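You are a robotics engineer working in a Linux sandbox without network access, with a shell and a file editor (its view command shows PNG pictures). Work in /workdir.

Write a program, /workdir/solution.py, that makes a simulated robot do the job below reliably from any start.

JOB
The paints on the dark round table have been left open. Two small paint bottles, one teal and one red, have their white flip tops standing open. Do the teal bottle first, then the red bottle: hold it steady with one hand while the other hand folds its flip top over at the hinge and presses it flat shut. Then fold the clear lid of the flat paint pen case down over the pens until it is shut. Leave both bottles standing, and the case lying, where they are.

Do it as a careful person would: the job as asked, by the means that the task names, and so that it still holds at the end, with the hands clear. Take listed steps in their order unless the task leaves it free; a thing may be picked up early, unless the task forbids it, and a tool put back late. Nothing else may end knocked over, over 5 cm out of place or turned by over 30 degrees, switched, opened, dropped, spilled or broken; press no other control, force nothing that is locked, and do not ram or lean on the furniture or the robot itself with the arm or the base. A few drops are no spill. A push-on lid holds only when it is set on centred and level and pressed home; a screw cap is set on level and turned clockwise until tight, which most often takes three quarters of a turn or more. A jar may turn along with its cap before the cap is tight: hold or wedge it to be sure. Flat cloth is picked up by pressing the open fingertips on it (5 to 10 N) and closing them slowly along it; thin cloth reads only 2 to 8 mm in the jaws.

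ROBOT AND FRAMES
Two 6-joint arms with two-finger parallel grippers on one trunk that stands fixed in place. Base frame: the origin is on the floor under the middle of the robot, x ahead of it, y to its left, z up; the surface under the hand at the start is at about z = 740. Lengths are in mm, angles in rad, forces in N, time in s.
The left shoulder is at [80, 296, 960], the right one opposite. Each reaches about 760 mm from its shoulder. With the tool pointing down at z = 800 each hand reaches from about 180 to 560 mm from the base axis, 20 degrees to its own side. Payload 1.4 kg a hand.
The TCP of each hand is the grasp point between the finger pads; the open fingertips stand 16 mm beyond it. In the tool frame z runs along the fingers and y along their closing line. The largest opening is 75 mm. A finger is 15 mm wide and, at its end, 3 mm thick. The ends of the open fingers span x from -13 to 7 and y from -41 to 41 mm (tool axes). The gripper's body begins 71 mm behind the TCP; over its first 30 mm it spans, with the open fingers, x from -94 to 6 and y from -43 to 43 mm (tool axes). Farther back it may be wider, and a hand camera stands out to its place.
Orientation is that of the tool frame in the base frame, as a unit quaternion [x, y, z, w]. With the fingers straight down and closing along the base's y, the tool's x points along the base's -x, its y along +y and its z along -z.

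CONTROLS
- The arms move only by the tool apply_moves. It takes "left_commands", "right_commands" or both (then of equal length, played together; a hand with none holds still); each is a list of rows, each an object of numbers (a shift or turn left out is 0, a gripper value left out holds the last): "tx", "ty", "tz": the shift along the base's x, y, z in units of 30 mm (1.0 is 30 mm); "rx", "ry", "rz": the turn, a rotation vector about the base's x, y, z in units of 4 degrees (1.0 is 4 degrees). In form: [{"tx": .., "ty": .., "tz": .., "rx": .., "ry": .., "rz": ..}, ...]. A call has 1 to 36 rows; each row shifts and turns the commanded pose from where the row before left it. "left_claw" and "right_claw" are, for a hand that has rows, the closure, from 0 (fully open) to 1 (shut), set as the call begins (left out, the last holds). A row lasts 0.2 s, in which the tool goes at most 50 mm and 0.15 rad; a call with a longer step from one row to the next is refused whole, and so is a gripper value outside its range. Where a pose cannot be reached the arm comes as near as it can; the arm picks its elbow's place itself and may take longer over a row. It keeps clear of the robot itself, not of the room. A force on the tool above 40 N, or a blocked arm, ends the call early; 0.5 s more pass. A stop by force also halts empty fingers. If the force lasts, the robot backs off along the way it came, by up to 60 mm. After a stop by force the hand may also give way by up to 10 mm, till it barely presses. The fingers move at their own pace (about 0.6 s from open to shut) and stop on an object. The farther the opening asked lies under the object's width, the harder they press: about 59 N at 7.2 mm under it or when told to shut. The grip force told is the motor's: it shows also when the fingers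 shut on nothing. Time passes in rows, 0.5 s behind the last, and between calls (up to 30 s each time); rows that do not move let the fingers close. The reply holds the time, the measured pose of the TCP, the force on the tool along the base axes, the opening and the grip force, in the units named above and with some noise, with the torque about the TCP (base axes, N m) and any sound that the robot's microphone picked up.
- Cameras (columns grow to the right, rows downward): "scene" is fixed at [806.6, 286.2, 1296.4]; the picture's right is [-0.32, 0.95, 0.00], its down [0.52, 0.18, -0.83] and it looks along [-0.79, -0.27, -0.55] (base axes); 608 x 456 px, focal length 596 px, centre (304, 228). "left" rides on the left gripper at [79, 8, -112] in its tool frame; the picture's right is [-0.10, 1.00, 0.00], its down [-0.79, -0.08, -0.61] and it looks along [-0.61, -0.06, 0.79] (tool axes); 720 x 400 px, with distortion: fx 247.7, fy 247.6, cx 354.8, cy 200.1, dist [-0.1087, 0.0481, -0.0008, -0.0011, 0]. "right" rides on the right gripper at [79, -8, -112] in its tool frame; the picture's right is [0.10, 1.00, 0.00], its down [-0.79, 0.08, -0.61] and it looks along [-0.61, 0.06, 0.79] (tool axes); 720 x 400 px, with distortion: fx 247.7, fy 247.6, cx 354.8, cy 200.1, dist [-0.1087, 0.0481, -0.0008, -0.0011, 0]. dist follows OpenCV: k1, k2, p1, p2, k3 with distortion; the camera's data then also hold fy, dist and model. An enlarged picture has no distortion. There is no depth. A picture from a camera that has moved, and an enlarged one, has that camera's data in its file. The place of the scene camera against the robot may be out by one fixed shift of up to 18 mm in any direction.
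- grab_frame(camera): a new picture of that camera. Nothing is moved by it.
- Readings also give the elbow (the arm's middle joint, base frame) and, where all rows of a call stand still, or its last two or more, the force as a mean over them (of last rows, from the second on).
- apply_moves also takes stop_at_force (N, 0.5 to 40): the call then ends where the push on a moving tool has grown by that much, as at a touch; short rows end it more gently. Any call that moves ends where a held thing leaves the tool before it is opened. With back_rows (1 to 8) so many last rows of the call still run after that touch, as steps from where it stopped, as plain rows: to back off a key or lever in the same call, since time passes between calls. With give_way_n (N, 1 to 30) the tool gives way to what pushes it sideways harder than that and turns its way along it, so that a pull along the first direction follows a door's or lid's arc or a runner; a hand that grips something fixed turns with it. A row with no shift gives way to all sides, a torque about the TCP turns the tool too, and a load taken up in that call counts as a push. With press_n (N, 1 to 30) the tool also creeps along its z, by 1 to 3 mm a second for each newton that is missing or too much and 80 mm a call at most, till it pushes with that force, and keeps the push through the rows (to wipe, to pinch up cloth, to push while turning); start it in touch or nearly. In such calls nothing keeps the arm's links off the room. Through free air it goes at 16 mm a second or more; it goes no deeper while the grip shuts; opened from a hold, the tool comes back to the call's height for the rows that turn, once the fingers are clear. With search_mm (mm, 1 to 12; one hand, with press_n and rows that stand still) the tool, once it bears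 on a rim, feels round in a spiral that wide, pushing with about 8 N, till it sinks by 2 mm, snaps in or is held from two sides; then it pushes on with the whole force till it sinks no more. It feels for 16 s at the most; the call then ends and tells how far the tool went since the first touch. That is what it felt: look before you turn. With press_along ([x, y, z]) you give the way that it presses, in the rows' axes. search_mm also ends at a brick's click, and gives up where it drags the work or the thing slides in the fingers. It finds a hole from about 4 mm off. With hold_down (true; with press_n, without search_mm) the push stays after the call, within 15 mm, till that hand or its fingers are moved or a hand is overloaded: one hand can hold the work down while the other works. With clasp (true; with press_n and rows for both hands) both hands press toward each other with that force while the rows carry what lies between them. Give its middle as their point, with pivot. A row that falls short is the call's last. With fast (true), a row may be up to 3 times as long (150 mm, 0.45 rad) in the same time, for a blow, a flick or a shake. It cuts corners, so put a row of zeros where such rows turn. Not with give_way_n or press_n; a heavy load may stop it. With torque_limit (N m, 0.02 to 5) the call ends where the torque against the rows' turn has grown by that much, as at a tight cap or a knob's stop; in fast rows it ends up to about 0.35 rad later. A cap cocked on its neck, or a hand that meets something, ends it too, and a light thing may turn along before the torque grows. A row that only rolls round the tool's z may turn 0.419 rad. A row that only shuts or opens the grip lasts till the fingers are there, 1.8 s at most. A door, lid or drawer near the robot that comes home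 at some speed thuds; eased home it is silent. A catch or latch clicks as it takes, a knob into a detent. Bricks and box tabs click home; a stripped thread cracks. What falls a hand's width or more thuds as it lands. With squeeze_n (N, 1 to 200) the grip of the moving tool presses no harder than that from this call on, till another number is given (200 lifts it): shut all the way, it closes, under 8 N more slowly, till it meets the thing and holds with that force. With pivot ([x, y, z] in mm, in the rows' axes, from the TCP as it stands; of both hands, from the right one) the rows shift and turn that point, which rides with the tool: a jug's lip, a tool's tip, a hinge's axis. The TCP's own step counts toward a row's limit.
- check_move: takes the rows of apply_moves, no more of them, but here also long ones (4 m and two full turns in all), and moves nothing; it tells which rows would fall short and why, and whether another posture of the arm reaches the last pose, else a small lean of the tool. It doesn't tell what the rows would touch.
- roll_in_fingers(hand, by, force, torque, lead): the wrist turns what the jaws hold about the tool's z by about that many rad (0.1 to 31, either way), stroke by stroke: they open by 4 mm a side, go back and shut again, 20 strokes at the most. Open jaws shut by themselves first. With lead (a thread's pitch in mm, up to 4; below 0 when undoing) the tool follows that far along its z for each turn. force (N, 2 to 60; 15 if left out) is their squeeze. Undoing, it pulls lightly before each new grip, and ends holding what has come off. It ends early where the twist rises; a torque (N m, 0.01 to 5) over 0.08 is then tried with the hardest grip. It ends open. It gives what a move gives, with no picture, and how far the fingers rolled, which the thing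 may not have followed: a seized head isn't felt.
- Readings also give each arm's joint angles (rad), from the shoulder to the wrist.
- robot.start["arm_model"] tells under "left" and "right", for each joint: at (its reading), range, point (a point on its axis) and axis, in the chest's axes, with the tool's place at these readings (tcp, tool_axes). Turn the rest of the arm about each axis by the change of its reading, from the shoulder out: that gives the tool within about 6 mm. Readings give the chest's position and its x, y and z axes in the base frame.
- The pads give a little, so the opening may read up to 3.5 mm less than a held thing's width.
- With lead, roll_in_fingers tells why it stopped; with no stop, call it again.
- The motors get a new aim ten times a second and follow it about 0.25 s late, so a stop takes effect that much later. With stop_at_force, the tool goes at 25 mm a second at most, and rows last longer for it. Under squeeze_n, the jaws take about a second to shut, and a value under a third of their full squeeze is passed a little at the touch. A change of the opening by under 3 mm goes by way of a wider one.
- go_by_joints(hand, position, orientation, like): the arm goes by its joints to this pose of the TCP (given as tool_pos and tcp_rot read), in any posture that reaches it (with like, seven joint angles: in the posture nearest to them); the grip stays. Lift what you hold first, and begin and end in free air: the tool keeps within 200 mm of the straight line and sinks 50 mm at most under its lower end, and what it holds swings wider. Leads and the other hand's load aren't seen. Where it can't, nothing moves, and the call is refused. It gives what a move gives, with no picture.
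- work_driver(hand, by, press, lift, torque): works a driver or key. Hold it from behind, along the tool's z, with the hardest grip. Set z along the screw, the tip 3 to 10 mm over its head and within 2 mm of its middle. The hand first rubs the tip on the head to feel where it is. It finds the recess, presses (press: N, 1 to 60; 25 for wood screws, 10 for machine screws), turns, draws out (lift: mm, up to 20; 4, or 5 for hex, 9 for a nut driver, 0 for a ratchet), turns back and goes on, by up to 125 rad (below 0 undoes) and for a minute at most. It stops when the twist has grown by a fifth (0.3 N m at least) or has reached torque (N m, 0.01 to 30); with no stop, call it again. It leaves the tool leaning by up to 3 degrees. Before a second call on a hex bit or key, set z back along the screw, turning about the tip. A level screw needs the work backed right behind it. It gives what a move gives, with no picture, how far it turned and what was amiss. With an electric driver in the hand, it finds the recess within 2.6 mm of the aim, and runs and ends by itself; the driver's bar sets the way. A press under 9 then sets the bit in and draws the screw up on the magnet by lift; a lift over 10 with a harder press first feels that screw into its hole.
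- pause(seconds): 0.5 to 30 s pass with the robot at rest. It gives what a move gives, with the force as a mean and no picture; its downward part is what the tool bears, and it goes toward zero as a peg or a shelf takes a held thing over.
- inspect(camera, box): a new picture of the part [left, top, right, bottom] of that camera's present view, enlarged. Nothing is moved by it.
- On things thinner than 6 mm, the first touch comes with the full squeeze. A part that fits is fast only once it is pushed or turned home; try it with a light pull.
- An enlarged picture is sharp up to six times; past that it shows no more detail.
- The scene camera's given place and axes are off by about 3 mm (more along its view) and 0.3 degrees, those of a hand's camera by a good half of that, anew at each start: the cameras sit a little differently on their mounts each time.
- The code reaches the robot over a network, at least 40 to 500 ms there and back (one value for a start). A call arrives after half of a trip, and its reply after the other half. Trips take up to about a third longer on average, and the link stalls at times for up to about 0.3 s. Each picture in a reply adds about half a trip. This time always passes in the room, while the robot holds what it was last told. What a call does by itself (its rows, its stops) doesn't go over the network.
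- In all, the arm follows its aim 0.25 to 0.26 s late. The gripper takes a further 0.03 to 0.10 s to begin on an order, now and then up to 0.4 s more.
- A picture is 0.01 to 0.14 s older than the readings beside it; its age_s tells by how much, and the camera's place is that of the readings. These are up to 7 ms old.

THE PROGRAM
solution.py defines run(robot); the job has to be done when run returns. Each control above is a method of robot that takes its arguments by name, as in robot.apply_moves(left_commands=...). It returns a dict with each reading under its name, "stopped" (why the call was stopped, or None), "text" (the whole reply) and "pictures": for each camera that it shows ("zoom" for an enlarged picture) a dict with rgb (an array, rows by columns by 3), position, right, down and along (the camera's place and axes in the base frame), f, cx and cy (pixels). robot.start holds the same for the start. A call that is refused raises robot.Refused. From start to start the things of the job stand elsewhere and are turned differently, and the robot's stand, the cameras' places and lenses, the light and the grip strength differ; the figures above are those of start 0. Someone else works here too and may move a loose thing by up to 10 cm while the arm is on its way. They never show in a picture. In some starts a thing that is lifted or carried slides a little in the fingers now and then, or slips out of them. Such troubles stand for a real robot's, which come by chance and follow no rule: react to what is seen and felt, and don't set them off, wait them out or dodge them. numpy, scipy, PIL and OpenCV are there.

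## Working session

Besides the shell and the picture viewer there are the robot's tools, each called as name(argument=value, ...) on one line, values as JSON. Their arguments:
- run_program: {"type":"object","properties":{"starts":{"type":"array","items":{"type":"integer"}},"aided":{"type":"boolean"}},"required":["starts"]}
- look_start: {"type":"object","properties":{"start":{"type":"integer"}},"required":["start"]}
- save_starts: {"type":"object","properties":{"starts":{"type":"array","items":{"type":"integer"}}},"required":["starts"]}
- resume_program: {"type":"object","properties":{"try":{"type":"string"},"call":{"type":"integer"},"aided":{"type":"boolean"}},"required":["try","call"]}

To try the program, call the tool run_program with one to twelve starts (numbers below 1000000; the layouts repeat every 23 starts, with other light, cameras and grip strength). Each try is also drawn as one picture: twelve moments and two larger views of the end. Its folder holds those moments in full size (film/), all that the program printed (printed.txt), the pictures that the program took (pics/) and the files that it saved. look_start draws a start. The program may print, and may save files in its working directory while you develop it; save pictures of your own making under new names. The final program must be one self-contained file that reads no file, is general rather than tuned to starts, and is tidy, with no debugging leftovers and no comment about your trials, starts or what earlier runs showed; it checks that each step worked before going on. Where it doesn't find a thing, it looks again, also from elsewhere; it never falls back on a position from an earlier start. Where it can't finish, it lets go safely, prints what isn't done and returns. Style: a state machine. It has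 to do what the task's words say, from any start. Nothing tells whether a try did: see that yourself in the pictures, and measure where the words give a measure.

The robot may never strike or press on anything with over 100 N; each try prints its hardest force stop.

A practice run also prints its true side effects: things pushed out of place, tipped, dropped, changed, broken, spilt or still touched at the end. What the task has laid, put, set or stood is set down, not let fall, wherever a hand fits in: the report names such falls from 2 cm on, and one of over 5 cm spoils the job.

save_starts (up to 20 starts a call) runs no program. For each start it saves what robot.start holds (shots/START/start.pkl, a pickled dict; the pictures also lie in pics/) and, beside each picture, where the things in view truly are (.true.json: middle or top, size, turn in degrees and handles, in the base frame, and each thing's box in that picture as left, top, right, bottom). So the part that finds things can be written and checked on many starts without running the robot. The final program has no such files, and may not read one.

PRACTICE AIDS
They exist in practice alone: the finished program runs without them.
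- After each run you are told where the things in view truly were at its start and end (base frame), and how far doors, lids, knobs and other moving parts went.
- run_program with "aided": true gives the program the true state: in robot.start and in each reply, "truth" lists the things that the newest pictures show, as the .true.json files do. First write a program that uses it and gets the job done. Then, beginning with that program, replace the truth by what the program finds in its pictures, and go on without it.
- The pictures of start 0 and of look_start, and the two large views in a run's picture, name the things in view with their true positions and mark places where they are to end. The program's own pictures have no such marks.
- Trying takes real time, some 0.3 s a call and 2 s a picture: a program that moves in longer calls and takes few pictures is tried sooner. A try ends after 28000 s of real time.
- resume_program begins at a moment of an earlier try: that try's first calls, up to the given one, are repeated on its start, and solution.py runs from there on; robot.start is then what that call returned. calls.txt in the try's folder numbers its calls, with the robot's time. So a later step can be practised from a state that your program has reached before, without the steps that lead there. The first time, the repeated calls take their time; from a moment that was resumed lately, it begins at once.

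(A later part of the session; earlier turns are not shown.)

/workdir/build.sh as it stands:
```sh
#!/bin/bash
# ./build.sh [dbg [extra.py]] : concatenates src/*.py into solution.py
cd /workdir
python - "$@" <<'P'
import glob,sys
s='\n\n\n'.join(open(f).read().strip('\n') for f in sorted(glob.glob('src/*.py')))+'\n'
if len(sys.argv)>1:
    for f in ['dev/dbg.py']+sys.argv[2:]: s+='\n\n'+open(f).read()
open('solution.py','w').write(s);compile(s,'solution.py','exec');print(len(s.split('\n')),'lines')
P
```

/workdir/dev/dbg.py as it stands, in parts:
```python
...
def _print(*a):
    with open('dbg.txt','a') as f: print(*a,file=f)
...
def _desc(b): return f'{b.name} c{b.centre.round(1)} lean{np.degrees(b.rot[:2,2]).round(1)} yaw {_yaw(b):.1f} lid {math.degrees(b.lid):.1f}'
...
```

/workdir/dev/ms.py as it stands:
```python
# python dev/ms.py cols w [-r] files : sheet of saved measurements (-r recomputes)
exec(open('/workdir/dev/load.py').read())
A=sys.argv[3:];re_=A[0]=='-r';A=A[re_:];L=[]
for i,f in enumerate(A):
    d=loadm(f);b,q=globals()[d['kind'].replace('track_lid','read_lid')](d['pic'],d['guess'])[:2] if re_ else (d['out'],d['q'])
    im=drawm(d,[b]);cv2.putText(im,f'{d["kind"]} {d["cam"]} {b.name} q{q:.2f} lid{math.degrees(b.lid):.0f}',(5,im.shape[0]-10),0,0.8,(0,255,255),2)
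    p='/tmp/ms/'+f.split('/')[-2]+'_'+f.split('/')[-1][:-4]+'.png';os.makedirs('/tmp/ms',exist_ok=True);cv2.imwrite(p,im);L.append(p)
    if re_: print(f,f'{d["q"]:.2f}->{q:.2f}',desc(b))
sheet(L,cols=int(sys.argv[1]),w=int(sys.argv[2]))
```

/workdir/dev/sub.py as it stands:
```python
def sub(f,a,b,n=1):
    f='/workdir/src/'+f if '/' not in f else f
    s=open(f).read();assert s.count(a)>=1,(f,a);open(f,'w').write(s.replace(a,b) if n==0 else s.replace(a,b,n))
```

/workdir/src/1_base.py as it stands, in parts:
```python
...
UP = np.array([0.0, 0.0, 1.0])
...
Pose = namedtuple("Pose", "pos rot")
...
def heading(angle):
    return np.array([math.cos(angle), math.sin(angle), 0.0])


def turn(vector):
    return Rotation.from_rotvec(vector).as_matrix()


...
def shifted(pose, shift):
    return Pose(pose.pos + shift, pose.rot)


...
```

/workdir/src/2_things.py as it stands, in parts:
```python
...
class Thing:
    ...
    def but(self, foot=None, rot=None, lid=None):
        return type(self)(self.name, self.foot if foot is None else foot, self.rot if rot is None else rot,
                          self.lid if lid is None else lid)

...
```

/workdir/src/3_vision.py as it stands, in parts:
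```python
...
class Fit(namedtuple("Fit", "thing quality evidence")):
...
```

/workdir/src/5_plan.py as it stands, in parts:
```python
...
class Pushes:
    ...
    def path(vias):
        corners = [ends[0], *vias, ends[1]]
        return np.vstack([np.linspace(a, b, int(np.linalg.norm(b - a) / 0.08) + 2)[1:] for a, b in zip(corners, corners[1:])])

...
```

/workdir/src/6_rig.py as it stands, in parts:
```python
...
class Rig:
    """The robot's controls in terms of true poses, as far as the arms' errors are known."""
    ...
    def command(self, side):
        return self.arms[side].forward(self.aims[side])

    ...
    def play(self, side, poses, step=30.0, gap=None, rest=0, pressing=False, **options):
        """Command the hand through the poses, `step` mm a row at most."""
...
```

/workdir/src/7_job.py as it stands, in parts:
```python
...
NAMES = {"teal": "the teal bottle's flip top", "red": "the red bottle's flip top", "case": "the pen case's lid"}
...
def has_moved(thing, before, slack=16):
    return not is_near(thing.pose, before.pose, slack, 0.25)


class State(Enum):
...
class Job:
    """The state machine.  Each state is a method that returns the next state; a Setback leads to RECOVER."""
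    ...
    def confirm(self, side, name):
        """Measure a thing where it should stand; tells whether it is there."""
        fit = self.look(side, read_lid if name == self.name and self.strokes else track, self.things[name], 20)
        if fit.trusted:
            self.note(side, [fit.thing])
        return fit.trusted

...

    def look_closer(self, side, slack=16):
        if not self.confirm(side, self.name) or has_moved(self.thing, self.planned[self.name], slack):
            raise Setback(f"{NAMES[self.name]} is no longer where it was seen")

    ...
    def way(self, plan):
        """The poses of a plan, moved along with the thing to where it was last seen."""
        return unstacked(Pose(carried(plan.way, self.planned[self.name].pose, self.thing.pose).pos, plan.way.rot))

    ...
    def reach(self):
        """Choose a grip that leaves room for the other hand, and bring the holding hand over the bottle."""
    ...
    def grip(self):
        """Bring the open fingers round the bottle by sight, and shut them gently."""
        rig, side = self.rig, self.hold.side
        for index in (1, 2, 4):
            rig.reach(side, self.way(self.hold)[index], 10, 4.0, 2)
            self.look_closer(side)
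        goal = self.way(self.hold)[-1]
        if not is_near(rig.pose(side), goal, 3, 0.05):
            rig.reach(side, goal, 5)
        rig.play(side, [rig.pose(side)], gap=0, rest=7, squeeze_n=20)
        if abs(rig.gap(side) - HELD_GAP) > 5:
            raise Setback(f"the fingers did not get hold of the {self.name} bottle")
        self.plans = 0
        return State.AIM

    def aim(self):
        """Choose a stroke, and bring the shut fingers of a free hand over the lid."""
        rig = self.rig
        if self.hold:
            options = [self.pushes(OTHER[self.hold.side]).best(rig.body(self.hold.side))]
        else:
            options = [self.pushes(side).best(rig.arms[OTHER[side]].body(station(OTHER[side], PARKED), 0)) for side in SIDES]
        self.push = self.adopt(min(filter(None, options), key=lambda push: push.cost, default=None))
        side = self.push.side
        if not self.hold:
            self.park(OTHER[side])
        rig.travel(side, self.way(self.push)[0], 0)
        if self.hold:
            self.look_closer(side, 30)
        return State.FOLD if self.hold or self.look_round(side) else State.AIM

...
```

```bash
cd /workdir; cp -r src old/src_013; grep -B16 -A1 "TROUBLE" runs/013_start96/dbg.txt | cut -c1-200; for d in runs/013_start*; do echo -n "${d#runs/013_} clicks $(grep -c click $d/dbg.txt) folds $(grep -c ^FOLD $d/dbg.txt) reach $(grep -c ^REACH $d/dbg.txt) aim $(grep -c ^AIM $d/dbg.txt) NO $(grep -c ' NO ' $d/dbg.txt) |"; awk '/^FOLD..\x27case/{f=1} /^CHECK/{f=0} f&&/track/{printf "%s", $0}' $d/dbg.txt | cut -c1-140; echo; done | grep -v '^$'; grep -h ' NO ' runs/013_start*/dbg.txt | cut -c1-130
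```

```text
      cal right [-0.   0.  -0.  -0.2  0.7 -0.1] [[419.0, 61.1, 838.2], [321.2, -114.0, 837.3], [297.7, 15.6, 753.3]]
  world teal c[419.   61.1 838.2] lean[ 0. -0.] yaw 93.6 lid 109.8
  world red c[ 321.2 -114.   837.3] lean[ 0. -0.] yaw -58.0 lid 110.4
  world case c[297.7  15.6 753.3] lean[-0.  0.] yaw 102.0 lid 121.7
REACH ['teal'] real 56s cpu 6s 
      r t19.8 at [ 252.6 -330.4 1000. ] lag [ 3.  -0.3 -0.1] F[1.6, 1.1, 1.3] gap 0.1 
      l t25.1 at [419.8 133.3 915.3] lag [ 0.8 -0.3  3.3] F[1.5, -0.9, 0.9] gap 63.3 
    m007 track left ok q0.84 e63 teal c[433.8  56.3 830.2] lean[ 3.5 -0.6] yaw 94.3 lid 108.3 moved 17.6
      cal left [ 0.   0.1  0.2  1.9  0.  -4.1] [[432.2, 53.0, 834.6]]
    m008 track left ok q0.91 e112 case c[306.5   9.2 751.8] lean[0.8 1. ] yaw 99.5 lid 120.4 moved 11.0
      cal left [ 0.  -0.1  0.2  2.1  0.1 -4.4] [[306.8, 9.4, 752.3]]
  hold left UP f-90 tilt50 h64 cost 0
GRIP ['teal'] real 88s cpu 8s 
      l t28.1 at [431.4 106.9 868.7] err [-2.5 -0.8 -0.6] F[0.2, 0.6, 1.9] gap 63.3 
    m009 track left ok q0.85 e63 teal c[431.8  49.9 834.9] lean[ 0.4 -0.2] yaw 90.9 lid 107.8 moved 3.2
      cal left [ 0.  -0.2  0.3  2.1 -0.  -4.6] [[431.7, 49.8, 835.6]]
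RECOVER ['teal'] real 96s cpu 9s TROUBLE the teal bottle's flip top is no longer where it was seen
      l t30.6 at [431.3 107.1 869.6] lag [0.  0.2 0.3] F[2.8, 0.1, -1.0] gap 63.3 
start100 clicks 3 folds 3 reach 3 aim 3 NO 0 |    m027 track left ok q0.94 e45 case c[306.   54.8 756.7] lean[0.2 0.1] yaw 98.1 lid 120.3 moved 2.0
start101 clicks 3 folds 3 reach 2 aim 3 NO 2 |    m027 track right ok q0.90 e41 case c[302.2  60.9 754.8] lean[0.2 0.5] yaw 98.8 lid 120.4 moved 2.6
start107 clicks 3 folds 3 reach 2 aim 3 NO 0 |    m025 track right ok q0.69 e44 case c[297.4  11.7 756. ] lean[ 0.2 -0.1] yaw 99.5 lid 120.4 moved 2.3
start112 clicks 3 folds 3 reach 2 aim 4 NO 0 |    m026 track left ok q0.93 e45 case c[306.1 107.7 755.2] lean[0.1 0.2] yaw 96.7 lid 120.4 moved 2.4
start93 clicks 3 folds 3 reach 3 aim 3 NO 3 |    m029 track right ok q0.85 e49 case c[301.6  10.7 753.7] lean[0. 0.] yaw 99.4 lid 121.2 moved 2.4
start94 clicks 3 folds 3 reach 2 aim 3 NO 1 |    m025 track left ok q0.93 e50 case c[301.2   5.3 754.4] lean[0.2 0.6] yaw 97.3 lid 119.6 moved 2.3
start95 clicks 3 folds 3 reach 2 aim 3 NO 0 |    m025 track right ok q0.88 e50 case c[305.7  14.3 753.4] lean[-0.1  0. ] yaw 98.2 lid 120.9 moved 2.1
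start96 clicks 3 folds 3 reach 3 aim 3 NO 0 |    m031 track left ok q0.94 e42 case c[306.7   4.1 759. ] lean[0.3 0.1] yaw 98.4 lid 119.9 moved 2.7
start97 clicks 3 folds 3 reach 2 aim 3 NO 1 |    m025 track left ok q0.95 e46 case c[307.3  59.  756.1] lean[0.2 0.1] yaw 97.2 lid 120.2 moved 2.3
start99 clicks 3 folds 3 reach 2 aim 3 NO 0 |    m025 track left ok q0.94 e44 case c[304.2  55.3 754.3] lean[0.1 0.1] yaw 98.7 lid 120.1 moved 1.1
    m002 measure left NO q0.21 e-51 red c[ 646.1 -168.9  832.9] lean[0.6 1. ] yaw -15.3 lid 108.7 moved 14.8
    m003 measure left NO q0.22 e-50 red c[ 644.2 -168.8  834. ] lean[0.6 0.8] yaw -18.4 lid 109.2 moved 43.1
    m002 measure left NO q0.22 e-54 red c[ 653.5 -334.5  820.7] lean[-3.4  2.2] yaw -14.8 lid 109.5 moved 37.8
    m005 measure right NO q0.43 e29 teal c[492.5 -70.8 837. ] lean[-0.7  1.4] yaw 177.9 lid 110.0 moved 1.3
    m006 measure right NO q0.12 e-33 teal c[ 440.4 -159.8  837.3] lean[ 0.1 -0.1] yaw -168.4 lid 110.0 moved 0.5
    m005 measure right NO q0.32 e58 red c[ 384.5 -146.6  838.3] lean[0.3 1.5] yaw 0.8 lid 109.0 moved 4.0
    m005 measure right NO q0.22 e-17 red c[ 621.5 -240.3  835. ] lean[-1.2 -1.9] yaw -139.9 lid 110.0 moved 9.7
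```

```bash
cd /workdir && python - <<'E'
import sys;sys.path.insert(0,'dev')
from sub import sub
sub('7_job.py','''    def look_closer(self, side, slack=16):
        if not self.confirm(side, self.name) or has_moved(self.thing, self.planned[self.name], slack):
''','''    def look_closer(self, side, slack=14):
        before = self.thing
        if not self.confirm(side, self.name) or has_moved(self.thing, before, slack):
''')
sub('7_job.py','''> 0.3:
            self.look_closer(side, 30)''','''> 0.3:
            self.look_closer(side)''')
E
cat > dev/inject.py <<'E'
# ---- fault injection into my own program's beliefs (never in the final file)
_F={}
def _pick(self):
    if not _F:
        g=np.random.default_rng(int(np.asarray(self.rig.robot.start['pictures']['scene']['rgb']).sum()))
        _F['g']=g
        for n in NAMES: _F[n]=str(g.choice(['phantom','phantom','miss','half','deaf','blind'] ))
        print('faults',{n:_F[n] for n in NAMES})
    return _F.get(self.name)
_bg=Job.begin
def _begin(self):
    s=_bg(self)
    if self.todo and _pick(self)=='phantom':
        g=_F['g'];_F[self.name]=None;t=self.thing
        self.things[self.name]=t.but(t.foot+g.uniform(50,100)*heading(g.uniform(0,7)),t.rot@turn(g.uniform(-.5,.5)*UP));_print('INJECT phantom',_desc(self.thing))
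    if self.todo and _pick(self)=='blind':
        _F['blind']=(self.name,7);_F[self.name]=None;_print('INJECT blind')
    return s
Job.begin=_begin
_lk2=Job.look
def _look2(self,camera,fitter,guess,slack):
    out=_lk2(self,camera,fitter,guess,slack);n,k=_F.get('blind',(None,0))
    if n==guess.name and k>0 and out.trusted:
        _F['blind']=(n,k-1);_print('INJECT unseen');return Fit(guess,0.,0.)
    return out
Job.look=_look2
_fo=Job.fold
def _fold(self):
    f=_pick(self);rig=self.rig;side=self.push.side
    _F['deaf']=f=='deaf'
    if f in('miss','half'):
        _F[self.name]=None;_print('INJECT',f)
        lookout,above,behind,*sweep=self.way(self.push)
        rig.reach(side,above,10,2.5);self.strokes+=1
        if f=='half':
            rig.reach(side,behind,6,3.,2)
            for pose in sweep[:4 if self.name=='case' else 2]: rig.reach(side,pose,5,tries=1)
        self.presses+=1
        rig.play(side,[shifted(rig.pose(side),30*UP)],10)
        rig.play(side,[Pose(np.r_[rig.command(side).pos[:2],lookout.pos[2]],lookout.rot),lookout],15,rest=1)
        return State.CHECK
    return _fo(self)
Job.fold=_fold
_li=Rig.listen
Rig.listen=lambda self,reply: reply if _F.get('deaf') else _li(self,reply)
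E
./build.sh dbg dev/inject.py
```

```text
1358 lines
```

run_program(starts=[102,103,105,110,113,114])

```text
start 102: the program ran to its end; ended at 294 s after 163 calls; force stops 0; side effects: none; picture: runs/014_start102/film.png
truly, at the start (base frame, mm): paint bottle middle [430.0, 150.0, 788.0], turned 180.0 degrees; paint bottle flip top middle [430.0, 130.0, 850.0], turned to 110.0 degrees (shut 0.0, open 150.0); paint bottle middle [353.0, -82.0, 788.0], turned 71.0 degrees; paint bottle flip top middle [334.0, -76.0, 850.0], turned to 110.0 degrees (shut 0.0, open 150.0); paint pen case lid middle [314.0, 46.0, 793.0], turned to 120.0 degrees (shut 0.0, open 170.0); paint pen middle [300.0, 139.0, 749.0], turned -172.0 degrees; paint pen middle [302.0, 127.0, 749.0], turned -172.0 degrees; paint pen middle [304.0, 116.0, 749.0], turned -172.0 degrees; paint pen middle [306.0, 104.0, 749.0], turned -172.0 degrees; paint pen case middle [305.0, 110.0, 747.0], turned -172.0 degrees; paint pen middle [307.0, 92.0, 749.0], turned -172.0 degrees; paint pen middle [309.0, 80.0, 749.0], turned -172.0 degrees; alphabet pad middle [337.0, 361.0, 747.0], turned -127.0 degrees; wiggle eye bag middle [551.0, 144.0, 763.0], turned -169.0 degrees; lettering booklet middle [297.0, 411.0, 752.0], turned -109.0 degrees; stencil pad middle [281.0, 452.0, 742.0], turned -167.0 degrees
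truly, at the end (base frame, mm): paint bottle middle [428.0, 149.0, 788.0], turned 180.0 degrees; paint bottle flip top middle [428.0, 150.0, 840.0], turned to -0.0 degrees (shut 0.0, open 150.0); paint bottle middle [353.0, -82.0, 788.0], turned 71.0 degrees; paint bottle flip top middle [354.0, -82.0, 840.0], turned to -0.0 degrees (shut 0.0, open 150.0); paint pen case lid middle [309.0, 111.0, 756.0], turned to -0.0 degrees (shut 0.0, open 170.0); lettering booklet middle [297.0, 411.0, 752.0], turned -109.0 degrees; alphabet pad middle [337.0, 361.0, 747.0], turned -127.0 degrees; stencil pad middle [281.0, 452.0, 742.0], turned -167.0 degrees; paint pen middle [304.0, 141.0, 749.0], turned -172.0 degrees; paint pen middle [306.0, 129.0, 749.0], turned -172.0 degrees; paint pen middle [308.0, 117.0, 749.0], turned -172.0 degrees; paint pen case middle [309.0, 111.0, 747.0], turned -172.0 degrees; paint pen middle [309.0, 105.0, 749.0], turned -172.0 degrees; paint pen middle [311.0, 93.0, 749.0], turned -172.0 degrees; black tape weaving middle [473.0, 448.0, 742.0], turned -85.0 degrees; paint pen middle [313.0, 81.0, 749.0], turned -172.0 degrees
truly, parts that move: paint bottle flip top turns from 0 (shut) to 150 (open) degrees: 110 at the start, 110 to 110 on the way, 110 at the end; paint bottle flip top turns from 0 (shut) to 150 (open) degrees: 110 at the start, -0 to 110 on the way, -0 at the end; paint pen case lid turns from 0 (shut) to 170 (open) degrees: 120 at the start, -0 to 120 on the way, -0 at the end; paint bottle flip top turns from 0 (shut) to 150 (open) degrees: -0 at the start, -0 to -0 on the way, -0 at the end; paint bottle flip top turns from 0 (shut) to 150 (open) degrees: 110 at the start, -0 to 110 on the way, -0 at the end; paint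 bottle flip top turns from 0 (shut) to 150 (open) degrees: -0 at the start, -0 to -0 on the way, -0 at the end; paint bottle flip top turns from 0 (shut) to 150 (open) degrees: -0 at the start, -0 to -0 on the way, -0 at the end
faults {'teal': 'half', 'red': 'miss', 'case': 'deaf'}
t229.5 TROUBLE the pen case's lid did not stay shut
Both flip tops and the pen case are shut.

start 103: the program ran to its end; ended at 339 s after 160 calls; force stops 0; side effects: none; picture: runs/014_start103/film.png
truly, at the start (base frame, mm): paint bottle middle [430.0, 100.0, 788.0], turned 180.0 degrees; paint bottle flip top middle [430.0, 80.0, 850.0], turned to 110.0 degrees (shut 0.0, open 150.0); paint bottle middle [359.0, -111.0, 788.0], turned -76.0 degrees; paint bottle flip top middle [378.0, -106.0, 850.0], turned to 110.0 degrees (shut 0.0, open 150.0); paint pen case lid middle [314.0, -4.0, 793.0], turned to 120.0 degrees (shut 0.0, open 170.0); stencil pad middle [281.0, 402.0, 742.0], turned -167.0 degrees; lettering booklet middle [297.0, 361.0, 752.0], turned -109.0 degrees; paint pen middle [309.0, 30.0, 749.0], turned -172.0 degrees; paint pen middle [307.0, 42.0, 749.0], turned -172.0 degrees; paint pen middle [306.0, 54.0, 749.0], turned -172.0 degrees; paint pen middle [304.0, 66.0, 749.0], turned -172.0 degrees; paint pen case middle [305.0, 60.0, 747.0], turned -172.0 degrees; alphabet pad middle [337.0, 311.0, 747.0], turned -127.0 degrees; paint palette middle [505.0, -129.0, 746.0], turned 180.0 degrees; paint pen middle [302.0, 77.0, 749.0], turned -172.0 degrees; paint pen middle [300.0, 89.0, 749.0], turned -172.0 degrees
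truly, at the end (base frame, mm): paint bottle middle [430.0, 100.0, 788.0], turned -178.0 degrees; paint bottle flip top middle [430.0, 100.0, 840.0], turned to -0.0 degrees (shut 0.0, open 150.0); paint bottle middle [359.0, -111.0, 788.0], turned -75.0 degrees; paint bottle flip top middle [358.0, -111.0, 840.0], turned to -0.0 degrees (shut 0.0, open 150.0); paint pen case lid middle [304.0, 61.0, 756.0], turned to -0.0 degrees (shut 0.0, open 170.0); lettering booklet middle [297.0, 361.0, 752.0], turned -109.0 degrees; alphabet pad middle [337.0, 311.0, 747.0], turned -127.0 degrees; stencil pad middle [281.0, 402.0, 742.0], turned -167.0 degrees; black tape weaving middle [473.0, 398.0, 742.0], turned -85.0 degrees; paint pen middle [300.0, 90.0, 749.0], turned -172.0 degrees; paint pen middle [302.0, 78.0, 749.0], turned -172.0 degrees; paint pen middle [304.0, 66.0, 749.0], turned -172.0 degrees; paint pen case middle [305.0, 60.0, 747.0], turned -172.0 degrees; paint pen middle [305.0, 54.0, 749.0], turned -172.0 degrees; paint pen middle [307.0, 42.0, 749.0], turned -172.0 degrees; paint pen middle [309.0, 30.0, 749.0], turned -172.0 degrees
truly, parts that move: paint bottle flip top turns from 0 (shut) to 150 (open) degrees: 110 at the start, 110 to 110 on the way, 110 at the end; paint bottle flip top turns from 0 (shut) to 150 (open) degrees: 110 at the start, -0 to 110 on the way, -0 at the end; paint pen case lid turns from 0 (shut) to 170 (open) degrees: 120 at the start, -0 to 120 on the way, -0 at the end; paint bottle flip top turns from 0 (shut) to 150 (open) degrees: -0 at the start, -0 to -0 on the way, -0 at the end; paint bottle flip top turns from 0 (shut) to 150 (open) degrees: 110 at the start, -0 to 110 on the way, -0 at the end; paint bottle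 flip top turns from 0 (shut) to 150 (open) degrees: -0 at the start, -0 to -0 on the way, -0 at the end; paint bottle flip top turns from 0 (shut) to 150 (open) degrees: -0 at the start, -0 to -0 on the way, -0 at the end; paint bottle flip top turns from 0 (shut) to 150 (open) degrees: -0 at the start, -0 to -0 on the way, -0 at the end
faults {'teal': 'deaf', 'red': 'miss', 'case': 'phantom'}
t92.7 TROUBLE the teal bottle's flip top did not stay shut
Both flip tops and the pen case are shut.

start 105: the program ran to its end; ended at 497 s after 250 calls; force stops 0; side effects: none; picture: runs/014_start105/film.png
truly, at the start (base frame, mm): paint bottle middle [430.0, 100.0, 788.0], turned 180.0 degrees; paint bottle flip top middle [430.0, 80.0, 850.0], turned to 110.0 degrees (shut 0.0, open 150.0); paint bottle middle [320.0, -81.0, 788.0], turned -75.0 degrees; paint bottle flip top middle [339.0, -76.0, 850.0], turned to 110.0 degrees (shut 0.0, open 150.0); paint pen case lid middle [314.0, -4.0, 793.0], turned to 120.0 degrees (shut 0.0, open 170.0); alphabet pad middle [337.0, 311.0, 747.0], turned -127.0 degrees; paint pen middle [300.0, 89.0, 749.0], turned -172.0 degrees; paint pen middle [302.0, 77.0, 749.0], turned -172.0 degrees; paint pen middle [304.0, 66.0, 749.0], turned -172.0 degrees; lettering booklet middle [297.0, 361.0, 752.0], turned -109.0 degrees; paint pen middle [306.0, 54.0, 749.0], turned -172.0 degrees; paint pen case middle [305.0, 60.0, 747.0], turned -172.0 degrees; paint pen middle [307.0, 42.0, 749.0], turned -172.0 degrees; paint pen middle [309.0, 30.0, 749.0], turned -172.0 degrees; stencil pad middle [281.0, 402.0, 742.0], turned -167.0 degrees; black tape weaving middle [473.0, 398.0, 742.0], turned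 -85.0 degrees
truly, at the end (base frame, mm): paint bottle middle [429.0, 99.0, 788.0], turned -180.0 degrees; paint bottle flip top middle [429.0, 100.0, 840.0], turned to -0.0 degrees (shut 0.0, open 150.0); paint bottle middle [319.0, -82.0, 788.0], turned -74.0 degrees; paint bottle flip top middle [318.0, -82.0, 840.0], turned to -0.0 degrees (shut 0.0, open 150.0); paint pen case lid middle [307.0, 67.0, 756.0], turned to -0.0 degrees (shut 0.0, open 170.0); lettering booklet middle [297.0, 361.0, 752.0], turned -109.0 degrees; alphabet pad middle [337.0, 311.0, 747.0], turned -127.0 degrees; stencil pad middle [281.0, 402.0, 742.0], turned -167.0 degrees; black tape weaving middle [473.0, 398.0, 742.0], turned -85.0 degrees; paint pen middle [302.0, 96.0, 749.0], turned -171.0 degrees; paint pen middle [304.0, 85.0, 749.0], turned -171.0 degrees; paint pen middle [306.0, 73.0, 749.0], turned -171.0 degrees; paint pen case middle [307.0, 67.0, 747.0], turned -171.0 degrees; paint pen middle [307.0, 61.0, 749.0], turned -171.0 degrees; paint pen middle [309.0, 49.0, 749.0], turned -171.0 degrees; paint pen middle [311.0, 37.0, 749.0], turned -171.0 degrees
truly, parts that move: paint bottle flip top turns from 0 (shut) to 150 (open) degrees: 110 at the start, -0 to 110 on the way, -0 at the end; paint bottle flip top turns from 0 (shut) to 150 (open) degrees: 110 at the start, 110 to 110 on the way, 110 at the end; paint pen case lid turns from 0 (shut) to 170 (open) degrees: 120 at the start, -0 to 120 on the way, -0 at the end; paint bottle flip top turns from 0 (shut) to 150 (open) degrees: -0 at the start, -0 to -0 on the way, -0 at the end; paint bottle flip top turns from 0 (shut) to 150 (open) degrees: 110 at the start, -0 to 110 on the way, -0 at the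 end; paint bottle flip top turns from 0 (shut) to 150 (open) degrees: -0 at the start, -0 to -0 on the way, -0 at the end; paint bottle flip top turns from 0 (shut) to 150 (open) degrees: -0 at the start, -0 to -0 on the way, -0 at the end; paint bottle flip top turns from 0 (shut) to 150 (open) degrees: -0 at the start, -0 to -0 on the way, -0 at the end
faults {'teal': 'deaf', 'red': 'phantom', 'case': 'deaf'}
t90.7 TROUBLE the teal bottle's flip top did not stay shut
t146.2 TROUBLE the teal bottle's flip top is no longer where it was seen
t251.9 TROUBLE the hands found no way to the red bottle's flip top
t422.4 TROUBLE the pen case's lid did not stay shut
Both flip tops and the pen case are shut.

start 110: the program ran to its end; ended at 315 s after 159 calls; force stops 0; side effects: none; picture: runs/014_start110/film.png
truly, at the start (base frame, mm): paint bottle middle [430.0, 100.0, 788.0], turned 180.0 degrees; paint bottle flip top middle [430.0, 80.0, 850.0], turned to 110.0 degrees (shut 0.0, open 150.0); paint bottle middle [362.0, -142.0, 788.0], turned -3.0 degrees; paint bottle flip top middle [363.0, -122.0, 850.0], turned to 110.0 degrees (shut 0.0, open 150.0); paint pen case lid middle [314.0, -4.0, 793.0], turned to 120.0 degrees (shut 0.0, open 170.0); paint pen middle [300.0, 89.0, 749.0], turned -172.0 degrees; paint pen middle [302.0, 77.0, 749.0], turned -172.0 degrees; paint pen middle [304.0, 66.0, 749.0], turned -172.0 degrees; paint pen middle [306.0, 54.0, 749.0], turned -172.0 degrees; paint pen case middle [305.0, 60.0, 747.0], turned -172.0 degrees; paint pen middle [307.0, 42.0, 749.0], turned -172.0 degrees; paint pen middle [309.0, 30.0, 749.0], turned -172.0 degrees; alphabet pad middle [337.0, 311.0, 747.0], turned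 -127.0 degrees; lettering booklet middle [297.0, 361.0, 752.0], turned -109.0 degrees; paint palette middle [505.0, -129.0, 746.0], turned 180.0 degrees; stencil pad middle [281.0, 402.0, 742.0], turned -167.0 degrees
truly, at the end (base frame, mm): paint bottle middle [428.0, 100.0, 788.0], turned 180.0 degrees; paint bottle flip top middle [428.0, 100.0, 840.0], turned to -0.0 degrees (shut 0.0, open 150.0); paint bottle middle [363.0, -142.0, 788.0], turned -3.0 degrees; paint bottle flip top middle [362.0, -142.0, 840.0], turned to -0.0 degrees (shut 0.0, open 150.0); paint pen case lid middle [308.0, 61.0, 756.0], turned to -0.0 degrees (shut 0.0, open 170.0); lettering booklet middle [297.0, 361.0, 752.0], turned -109.0 degrees; alphabet pad middle [337.0, 311.0, 747.0], turned -127.0 degrees; stencil pad middle [281.0, 402.0, 742.0], turned -167.0 degrees; black tape weaving middle [473.0, 398.0, 742.0], turned -85.0 degrees; paint pen middle [303.0, 90.0, 749.0], turned -172.0 degrees; paint pen middle [305.0, 78.0, 749.0], turned -172.0 degrees; paint pen middle [307.0, 66.0, 749.0], turned -172.0 degrees; paint pen case middle [308.0, 60.0, 747.0], turned -172.0 degrees; paint pen middle [309.0, 54.0, 749.0], turned -172.0 degrees; paint pen middle [310.0, 43.0, 749.0], turned -172.0 degrees; paint pen middle [312.0, 31.0, 749.0], turned -172.0 degrees
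truly, parts that move: paint bottle flip top turns from 0 (shut) to 150 (open) degrees: 110 at the start, 110 to 110 on the way, 110 at the end; paint bottle flip top turns from 0 (shut) to 150 (open) degrees: 110 at the start, -0 to 110 on the way, -0 at the end; paint pen case lid turns from 0 (shut) to 170 (open) degrees: 120 at the start, -0 to 120 on the way, -0 at the end; paint bottle flip top turns from 0 (shut) to 150 (open) degrees: -0 at the start, -0 to -0 on the way, -0 at the end; paint bottle flip top turns from 0 (shut) to 150 (open) degrees: 110 at the start, -0 to 110 on the way, -0 at the end; paint bottle flip top turns from 0 (shut) to 150 (open) degrees: -0 at the start, -0 to -0 on the way, -0 at the end; paint bottle flip top turns from 0 (shut) to 150 (open) degrees: 110 at the start, -0 to 110 on the way, -0 at the end; paint bottle flip top turns from 0 (shut) to 150 (open) degrees: -0 at the start, -0 to -0 on the way, -0 at the end
faults {'teal': 'phantom', 'red': 'miss', 'case': 'deaf'}
t238.0 TROUBLE the pen case's lid did not stay shut
Both flip tops and the pen case are shut.

start 113: the program ran to its end; ended at 259 s after 120 calls; force stops 0; side effects: none; picture: runs/014_start113/film.png
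truly, at the start (base frame, mm): paint bottle middle [430.0, 50.0, 788.0], turned 180.0 degrees; paint bottle flip top middle [430.0, 30.0, 850.0], turned to 110.0 degrees (shut 0.0, open 150.0); paint bottle middle [325.0, -132.0, 788.0], turned 40.0 degrees; paint bottle flip top middle [312.0, -117.0, 850.0], turned to 110.0 degrees (shut 0.0, open 150.0); paint pen case lid middle [314.0, -54.0, 793.0], turned to 120.0 degrees (shut 0.0, open 170.0); paint pen middle [300.0, 39.0, 749.0], turned -172.0 degrees; paint pen middle [302.0, 27.0, 749.0], turned -172.0 degrees; paint pen middle [304.0, 16.0, 749.0], turned -172.0 degrees; paint pen middle [306.0, 4.0, 749.0], turned -172.0 degrees; paint pen case middle [305.0, 10.0, 747.0], turned -172.0 degrees; paint pen middle [307.0, -8.0, 749.0], turned -172.0 degrees; paint pen middle [309.0, -20.0, 749.0], turned -172.0 degrees; alphabet pad middle [337.0, 261.0, 747.0], turned -127.0 degrees; paint palette middle [505.0, -179.0, 746.0], turned 180.0 degrees; lettering booklet middle [297.0, 311.0, 752.0], turned -109.0 degrees; wiggle eye bag middle [551.0, 44.0, 763.0], turned -169.0 degrees
truly, at the end (base frame, mm): paint bottle middle [428.0, 50.0, 788.0], turned -179.0 degrees; paint bottle flip top middle [428.0, 51.0, 840.0], turned to -0.0 degrees (shut 0.0, open 150.0); paint bottle middle [322.0, -132.0, 788.0], turned 41.0 degrees; paint bottle flip top middle [322.0, -132.0, 840.0], turned to -0.0 degrees (shut 0.0, open 150.0); paint pen case lid middle [305.0, 11.0, 756.0], turned to -0.0 degrees (shut 0.0, open 170.0); lettering booklet middle [297.0, 311.0, 752.0], turned -109.0 degrees; stencil pad middle [281.0, 352.0, 742.0], turned -167.0 degrees; alphabet pad middle [337.0, 261.0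, 747.0], turned -127.0 degrees; black tape weaving middle [473.0, 348.0, 742.0], turned -85.0 degrees; paint pen middle [301.0, 40.0, 749.0], turned -172.0 degrees; wooden tag middle [465.0, 526.0, 746.0], turned -159.0 degrees; wooden tag middle [465.0, 526.0, 742.0], turned -139.0 degrees; paint palette middle [505.0, -179.0, 746.0], turned 180.0 degrees; paint pen middle [302.0, 28.0, 749.0], turned -172.0 degrees; paint pen middle [309.0, -20.0, 749.0], turned -172.0 degrees; paint pen middle [304.0, 16.0, 749.0], turned -172.0 degrees
truly, parts that move: paint bottle flip top turns from 0 (shut) to 150 (open) degrees: 110 at the start, 110 to 110 on the way, 110 at the end; paint bottle flip top turns from 0 (shut) to 150 (open) degrees: 110 at the start, 110 to 110 on the way, 110 at the end; paint pen case lid turns from 0 (shut) to 170 (open) degrees: 120 at the start, -0 to 120 on the way, -0 at the end; paint bottle flip top turns from 0 (shut) to 150 (open) degrees: -0 at the start, -0 to -0 on the way, -0 at the end; paint bottle flip top turns from 0 (shut) to 150 (open) degrees: 110 at the start, -0 to 110 on the way, -0 at the end; paint bottle flip top turns from 0 (shut) to 150 (open) degrees: 110 at the start, -0 to 110 on the way, -0 at the end; paint bottle flip top turns from 0 (shut) to 150 (open) degrees: 110 at the start, -0 to 110 on the way, -0 at the end
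faults {'teal': 'miss', 'red': 'phantom', 'case': 'miss'}
t183.2 TROUBLE the pen case's lid is no longer where it was seen
Both flip tops and the pen case are shut.

start 114: the program ran to its end; ended at 401 s after 192 calls; force stops 0; side effects: none; picture: runs/014_start114/film.png
truly, at the start (base frame, mm): paint bottle middle [430.0, 50.0, 788.0], turned 180.0 degrees; paint bottle flip top middle [430.0, 30.0, 850.0], turned to 110.0 degrees (shut 0.0, open 150.0); paint bottle middle [358.0, -180.0, 788.0], turned 72.0 degrees; paint bottle flip top middle [339.0, -174.0, 850.0], turned to 110.0 degrees (shut 0.0, open 150.0); paint pen case lid middle [314.0, -54.0, 793.0], turned to 120.0 degrees (shut 0.0, open 170.0); stencil pad middle [281.0, 352.0, 742.0], turned -167.0 degrees; lettering booklet middle [297.0, 311.0, 752.0], turned -109.0 degrees; alphabet pad middle [337.0, 261.0, 747.0], turned -127.0 degrees; paint palette middle [505.0, -179.0, 746.0], turned 180.0 degrees; wooden tag middle [465.0, 526.0, 746.0], turned -159.0 degrees; wooden tag middle [465.0, 526.0, 742.0], turned -139.0 degrees; paint pen middle [309.0, -20.0, 749.0], turned -172.0 degrees; black tape weaving middle [473.0, 348.0, 742.0], turned -85.0 degrees; paint pen middle [307.0, -8.0, 749.0], turned -172.0 degrees; paint pen middle [306.0, 4.0, 749.0], turned -172.0 degrees; paint pen case middle [305.0, 10.0, 747.0], turned -172.0 degrees
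truly, at the end (base frame, mm): paint bottle middle [430.0, 50.0, 788.0], turned 180.0 degrees; paint bottle flip top middle [430.0, 50.0, 840.0], turned to -0.0 degrees (shut 0.0, open 150.0); paint bottle middle [356.0, -178.0, 788.0], turned 71.0 degrees; paint bottle flip top middle [357.0, -178.0, 840.0], turned to -0.0 degrees (shut 0.0, open 150.0); paint pen case lid middle [305.0, 10.0, 756.0], turned to -0.0 degrees (shut 0.0, open 170.0); lettering booklet middle [297.0, 311.0, 752.0], turned -109.0 degrees; stencil pad middle [281.0, 352.0, 742.0], turned -167.0 degrees; alphabet pad middle [337.0, 261.0, 747.0], turned -127.0 degrees; black tape weaving middle [473.0, 348.0, 742.0], turned -85.0 degrees; paint pen middle [300.0, 40.0, 749.0], turned -172.0 degrees; wooden tag middle [465.0, 526.0, 746.0], turned -159.0 degrees; wooden tag middle [465.0, 526.0, 742.0], turned -139.0 degrees; paint pen middle [302.0, 28.0, 749.0], turned -172.0 degrees; paint palette middle [505.0, -179.0, 746.0], turned 180.0 degrees; paint pen middle [304.0, 16.0, 749.0], turned -172.0 degrees; paint pen middle [309.0, -20.0, 749.0], turned -172.0 degrees
truly, parts that move: paint bottle flip top turns from 0 (shut) to 150 (open) degrees: 110 at the start, -0 to 110 on the way, -0 at the end; paint bottle flip top turns from 0 (shut) to 150 (open) degrees: 110 at the start, -0 to 110 on the way, -0 at the end; paint pen case lid turns from 0 (shut) to 170 (open) degrees: 120 at the start, -0 to 120 on the way, -0 at the end; paint bottle flip top turns from 0 (shut) to 150 (open) degrees: -0 at the start, -0 to -0 on the way, -0 at the end; paint bottle flip top turns from 0 (shut) to 150 (open) degrees: -0 at the start, -0 to -0 on the way, -0 at the end; paint bottle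 flip top turns from 0 (shut) to 150 (open) degrees: -0 at the start, -0 to -0 on the way, -0 at the end; paint bottle flip top turns from 0 (shut) to 150 (open) degrees: -0 at the start, -0 to -0 on the way, -0 at the end; paint bottle flip top turns from 0 (shut) to 150 (open) degrees: -0 at the start, -0 to -0 on the way, -0 at the end
faults {'teal': 'blind', 'red': 'deaf', 'case': 'blind'}
t28.3 TROUBLE the teal bottle's flip top is no longer where it was seen
t194.0 TROUBLE the red bottle's flip top did not stay shut
t315.4 TROUBLE the pen case's lid is no longer where it was seen
Both flip tops and the pen case are shut.
```

```bash
cd /workdir; f(){ grep -v '      cal ' $1 | grep -B$2 "TROUBLE $3" | cut -c1-170; echo; }; f runs/014_start105/dbg.txt 20 "the teal bottle's flip top is no"; f runs/014_start105/dbg.txt 24 "the hands found"; f runs/014_start113/dbg.txt 16 "the pen"
```

```text
    m017 read_lid left NO q0.34 e59 teal c[429.8  98.2 834.6] lean[ 0.1 -0.7] yaw 88.7 lid 0.6 moved 8.6
    m018 track left ok q0.95 e59 red c[316.6 -78.7 834.8] lean[-0.2 -0. ] yaw -166.4 lid 110.5 moved 11.3
    m019 track left ok q0.93 e121 case c[303.4  58.8 753.1] lean[ 0.2 -0.1] yaw 97.7 lid 119.4 moved 2.7
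    m020 measure left NO q0.33 e58 teal c[429.5  98.4 835.7] lean[ 0.  -0.5] yaw 89.3 lid 0.4 moved 2.6
    m021 read_lid right ok q0.92 e75 teal c[439.9 103.4 829.8] lean[1.2 0.2] yaw 68.7 lid 127.6 moved 10.3
  world teal c[433.6 106.  832.6] lean[0. 0.] yaw 69.9 lid 127.6
  world red c[316.5 -78.8 835.5] lean[-0.  0.] yaw -166.4 lid 110.5
  world case c[303.5  58.7 753.5] lean[ 0. -0.] yaw 97.7 lid 119.4
REACH ['teal'] real 336s cpu 17s 
      r t129.7 at [ 250.7 -328.6  998.3] lag [ 0.8  1.3 -2.5] F[0.8, 1.3, -1.2] gap 0.2 
      l t136.8 at [446.6 174.2 909.9] lag [-0.6  1.8  3.1] F[-4.2, -0.7, 0.8] gap 64.2 
    m022 read_lid left ok q0.78 e41 teal c[425.4  99.8 839.1] lean[ 0.4 -0. ] yaw 70.6 lid -0.5 moved 12.2
  hold left UP f-102 tilt46 h58 cost 0
GRIP ['teal'] real 359s cpu 20s 
      l t140.0 at [435.4 152.3 871.9] err [ 0.3  2.  -1.6] F[2.0, 0.4, 1.0] gap 64.2 
    m023 read_lid left ok q0.80 e44 teal c[425.5  99.2 837.8] lean[ 0.4 -0.2] yaw 70.1 lid -0.8 moved 1.1
      l t143.1 at [430.6 133.3 833.9] err [-1.9 -0.5 -0.1] F[-0.2, -0.2, 1.4] gap 64.2 
    m024 read_lid left ok q0.77 e39 teal c[425.4  98.7 837. ] lean[ 0.2 -0.2] yaw 70.4 lid -0.4 moved 0.8
      l t146.2 at [424.4 101.4 800. ] err [-1.5 -0.3 -2.1] F[0.0, 1.4, 2.3] gap 64.2 
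    m025 read_lid left ok q0.79 e35 teal c[426.2  98.2 836.1] lean[ 0.1 -0.6] yaw 89.3 lid 1.4 moved 1.4
RECOVER ['teal'] real 380s cpu 23s TROUBLE the teal bottle's flip top is no longer where it was seen

      r t210.6 at [426.8  59.9 895.1] err [ 0.4  0.5 -0.4] F[5.5, 2.9, 0.0] gap 0.2 
      r t212.7 at [424.7  59.6 870.7] err [-1.6  0.2  2.4] F[0.8, 0.4, 2.3] gap 0.2 
      r t214.3 at [426.   74.4 866.3] err [-0.8 -1.2 -2.1] F[-6.9, -4.6, -0.9] gap 0.2 
      r t215.6 at [426.9  87.3 869.6] err [-0.2 -0.4  1.2] F[-1.5, -2.6, -0.4] gap 0.2 
      r t217.2 at [428.8 100.2 861.1] err [1.5 1.6 0.2] F[-4.2, -3.4, 0.9] gap 0.2 
      r t218.5 at [428.6 100.  857.5] lag [ 1.5 -0.4  6.6] F[1.2, 0.4, 1.5] gap 0.2 
      r t219.9 at [428.7 100.1 855.9] lag [ 2.2  0.4 10.9] F[4.9, 2.1, 3.6] gap 0.2 
      r t221.2 at [428.8 100.6 855.4] lag [ 3.   1.7 16.4] F[5.0, 1.6, 4.8] gap 0.2 
      r t222.6 at [429.2 101.5 855.1] lag [ 4.1  3.6 22. ] F[5.3, 1.3, 7.0] gap 0.2 
      r t223.9 at [429.5 101.9 854.6] lag [ 5.4  5.4 27.5] F[4.2, 0.7, 7.4] gap 0.2 
      r t225.3 at [429.9 102.1 854. ] lag [ 6.8  7.2 32.9] F[3.7, -0.1, 9.0] gap 0.2 
      r t227.6 at [428.2  99.  872.3] lag [ -0.9  -2.5 -10.1] F[-5.2, -4.0, -2.6] gap 0.2 
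      r t229.8 at [449.7  61.7 896.1] lag [ 0.6  1.6 -4.6] F[5.7, 4.1, 0.5] gap 0.2 
CHECK ['teal'] real 568s cpu 33s 
    m035 read_lid right ok q0.90 e59 teal c[429.7 104.4 838. ] lean[0.5 0.3] yaw 88.3 lid -2.4 moved 3.2
RELEASE ['teal'] real 571s cpu 34s 
      r t237.7 at [ 253.8 -329.  1003.6] lag [3.8 1.  2.1] F[2.1, 0.2, 0.8] gap 0.2 
      l t239.6 at [426.2 100.9 802.8] lag [-0.4  0.4  0.1] F[-2.0, -0.1, 1.2] gap 64.5 
      l t241.6 at [421.7 135.9 828.6] err [-1.4  0.4 -2.7] F[-1.5, -0.4, -2.1] gap 64.5 
      l t243.9 at [429.4 172.3 912.3] err [ 0.1  2.3 -0.5] F[0.4, -1.1, -3.0] gap 64.5 
    m036 read_lid left ok q0.81 e45 teal c[426.8 100.2 837.9] lean[-0.  -0.1] yaw 89.9 lid -0.6 moved 4.9
      l t251.9 at [ 252.2  327.9 1000. ] lag [ 2.8 -1.8 -0. ] F[2.0, 1.1, 1.0] gap 0.1 
INJECT phantom red c[308.4  -7.1 839. ] lean[ 0. -0.] yaw -169.1 lid 110.1
REACH ['red'] real 609s cpu 36s 
RECOVER ['red'] real 611s cpu 37s TROUBLE the hands found no way to the red bottle's flip top

AIM ['case'] real 374s cpu 20s 
      r t166.6 at [304.2 -29.1 946.5] lag [ 0.7 -2.5  1. ] F[0.0, -1.5, 0.6] gap 0.3 
    m026 track right ok q0.95 e84 case c[303.2  15.  753.8] lean[-0.   0.3] yaw 98.6 lid 120.5 moved 2.6
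    m027 track right ok q0.93 e76 red c[ 319.8 -126.3  837.7] lean[ 0.2 -0.3] yaw -47.9 lid -2.9 moved 3.8
  push right DN f180 tilt12 cost 13
INJECT miss
      r t171.1 at [353.3 -85.6 861. ] err [-0.9 -1.  -0.8] F[-0.4, -0.5, 2.8] gap 0.3 
      r t172.6 at [351.8 -86.4 885.4] lag [-1.4 -0.7 -5.6] F[-0.7, -1.0, -3.2] gap 0.3 
      r t175.6 at [303.  -26.3 940.8] lag [-0.  -0.8 -4.4] F[3.5, 1.5, 0.1] gap 0.3 
CHECK ['case'] real 414s cpu 28s 
    m028 read_lid right ok q0.95 e84 case c[303.6  15.2 753.5] lean[-0.2  1. ] yaw 98.6 lid 121.5 moved 0.5
FOLD ['case'] real 418s cpu 30s 
      r t181.1 at [355.5 -87.2 859.8] err [ 1.1 -3.  -1.7] F[-5.1, -1.4, 0.9] gap 0.3 
      r t182.0 at [352.5 -86.3 858.2] err [-1.9 -2.1 -3.3] F[-2.2, -1.3, 0.4] gap 0.3 
      r t183.2 at [353.4 -83.8 863.9] err [-1.   0.5  2.4] F[-3.6, -2.4, -1.9] gap 0.3 
    m029 read_lid right ok q0.52 e55 case c[324.4  52.2 707.5] lean[-0.9  1. ] yaw 98.0 lid -4.5 moved 62.7
RECOVER ['case'] real 432s cpu 32s TROUBLE the pen case's lid is no longer where it was seen
```

```bash
cd /workdir && python dev/ms.py 2 720 runs/014_start105/m0{17,21}.pkl runs/014_start113/m029.pkl runs/013_start93/m005.pkl
```

```text
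(no output)
```

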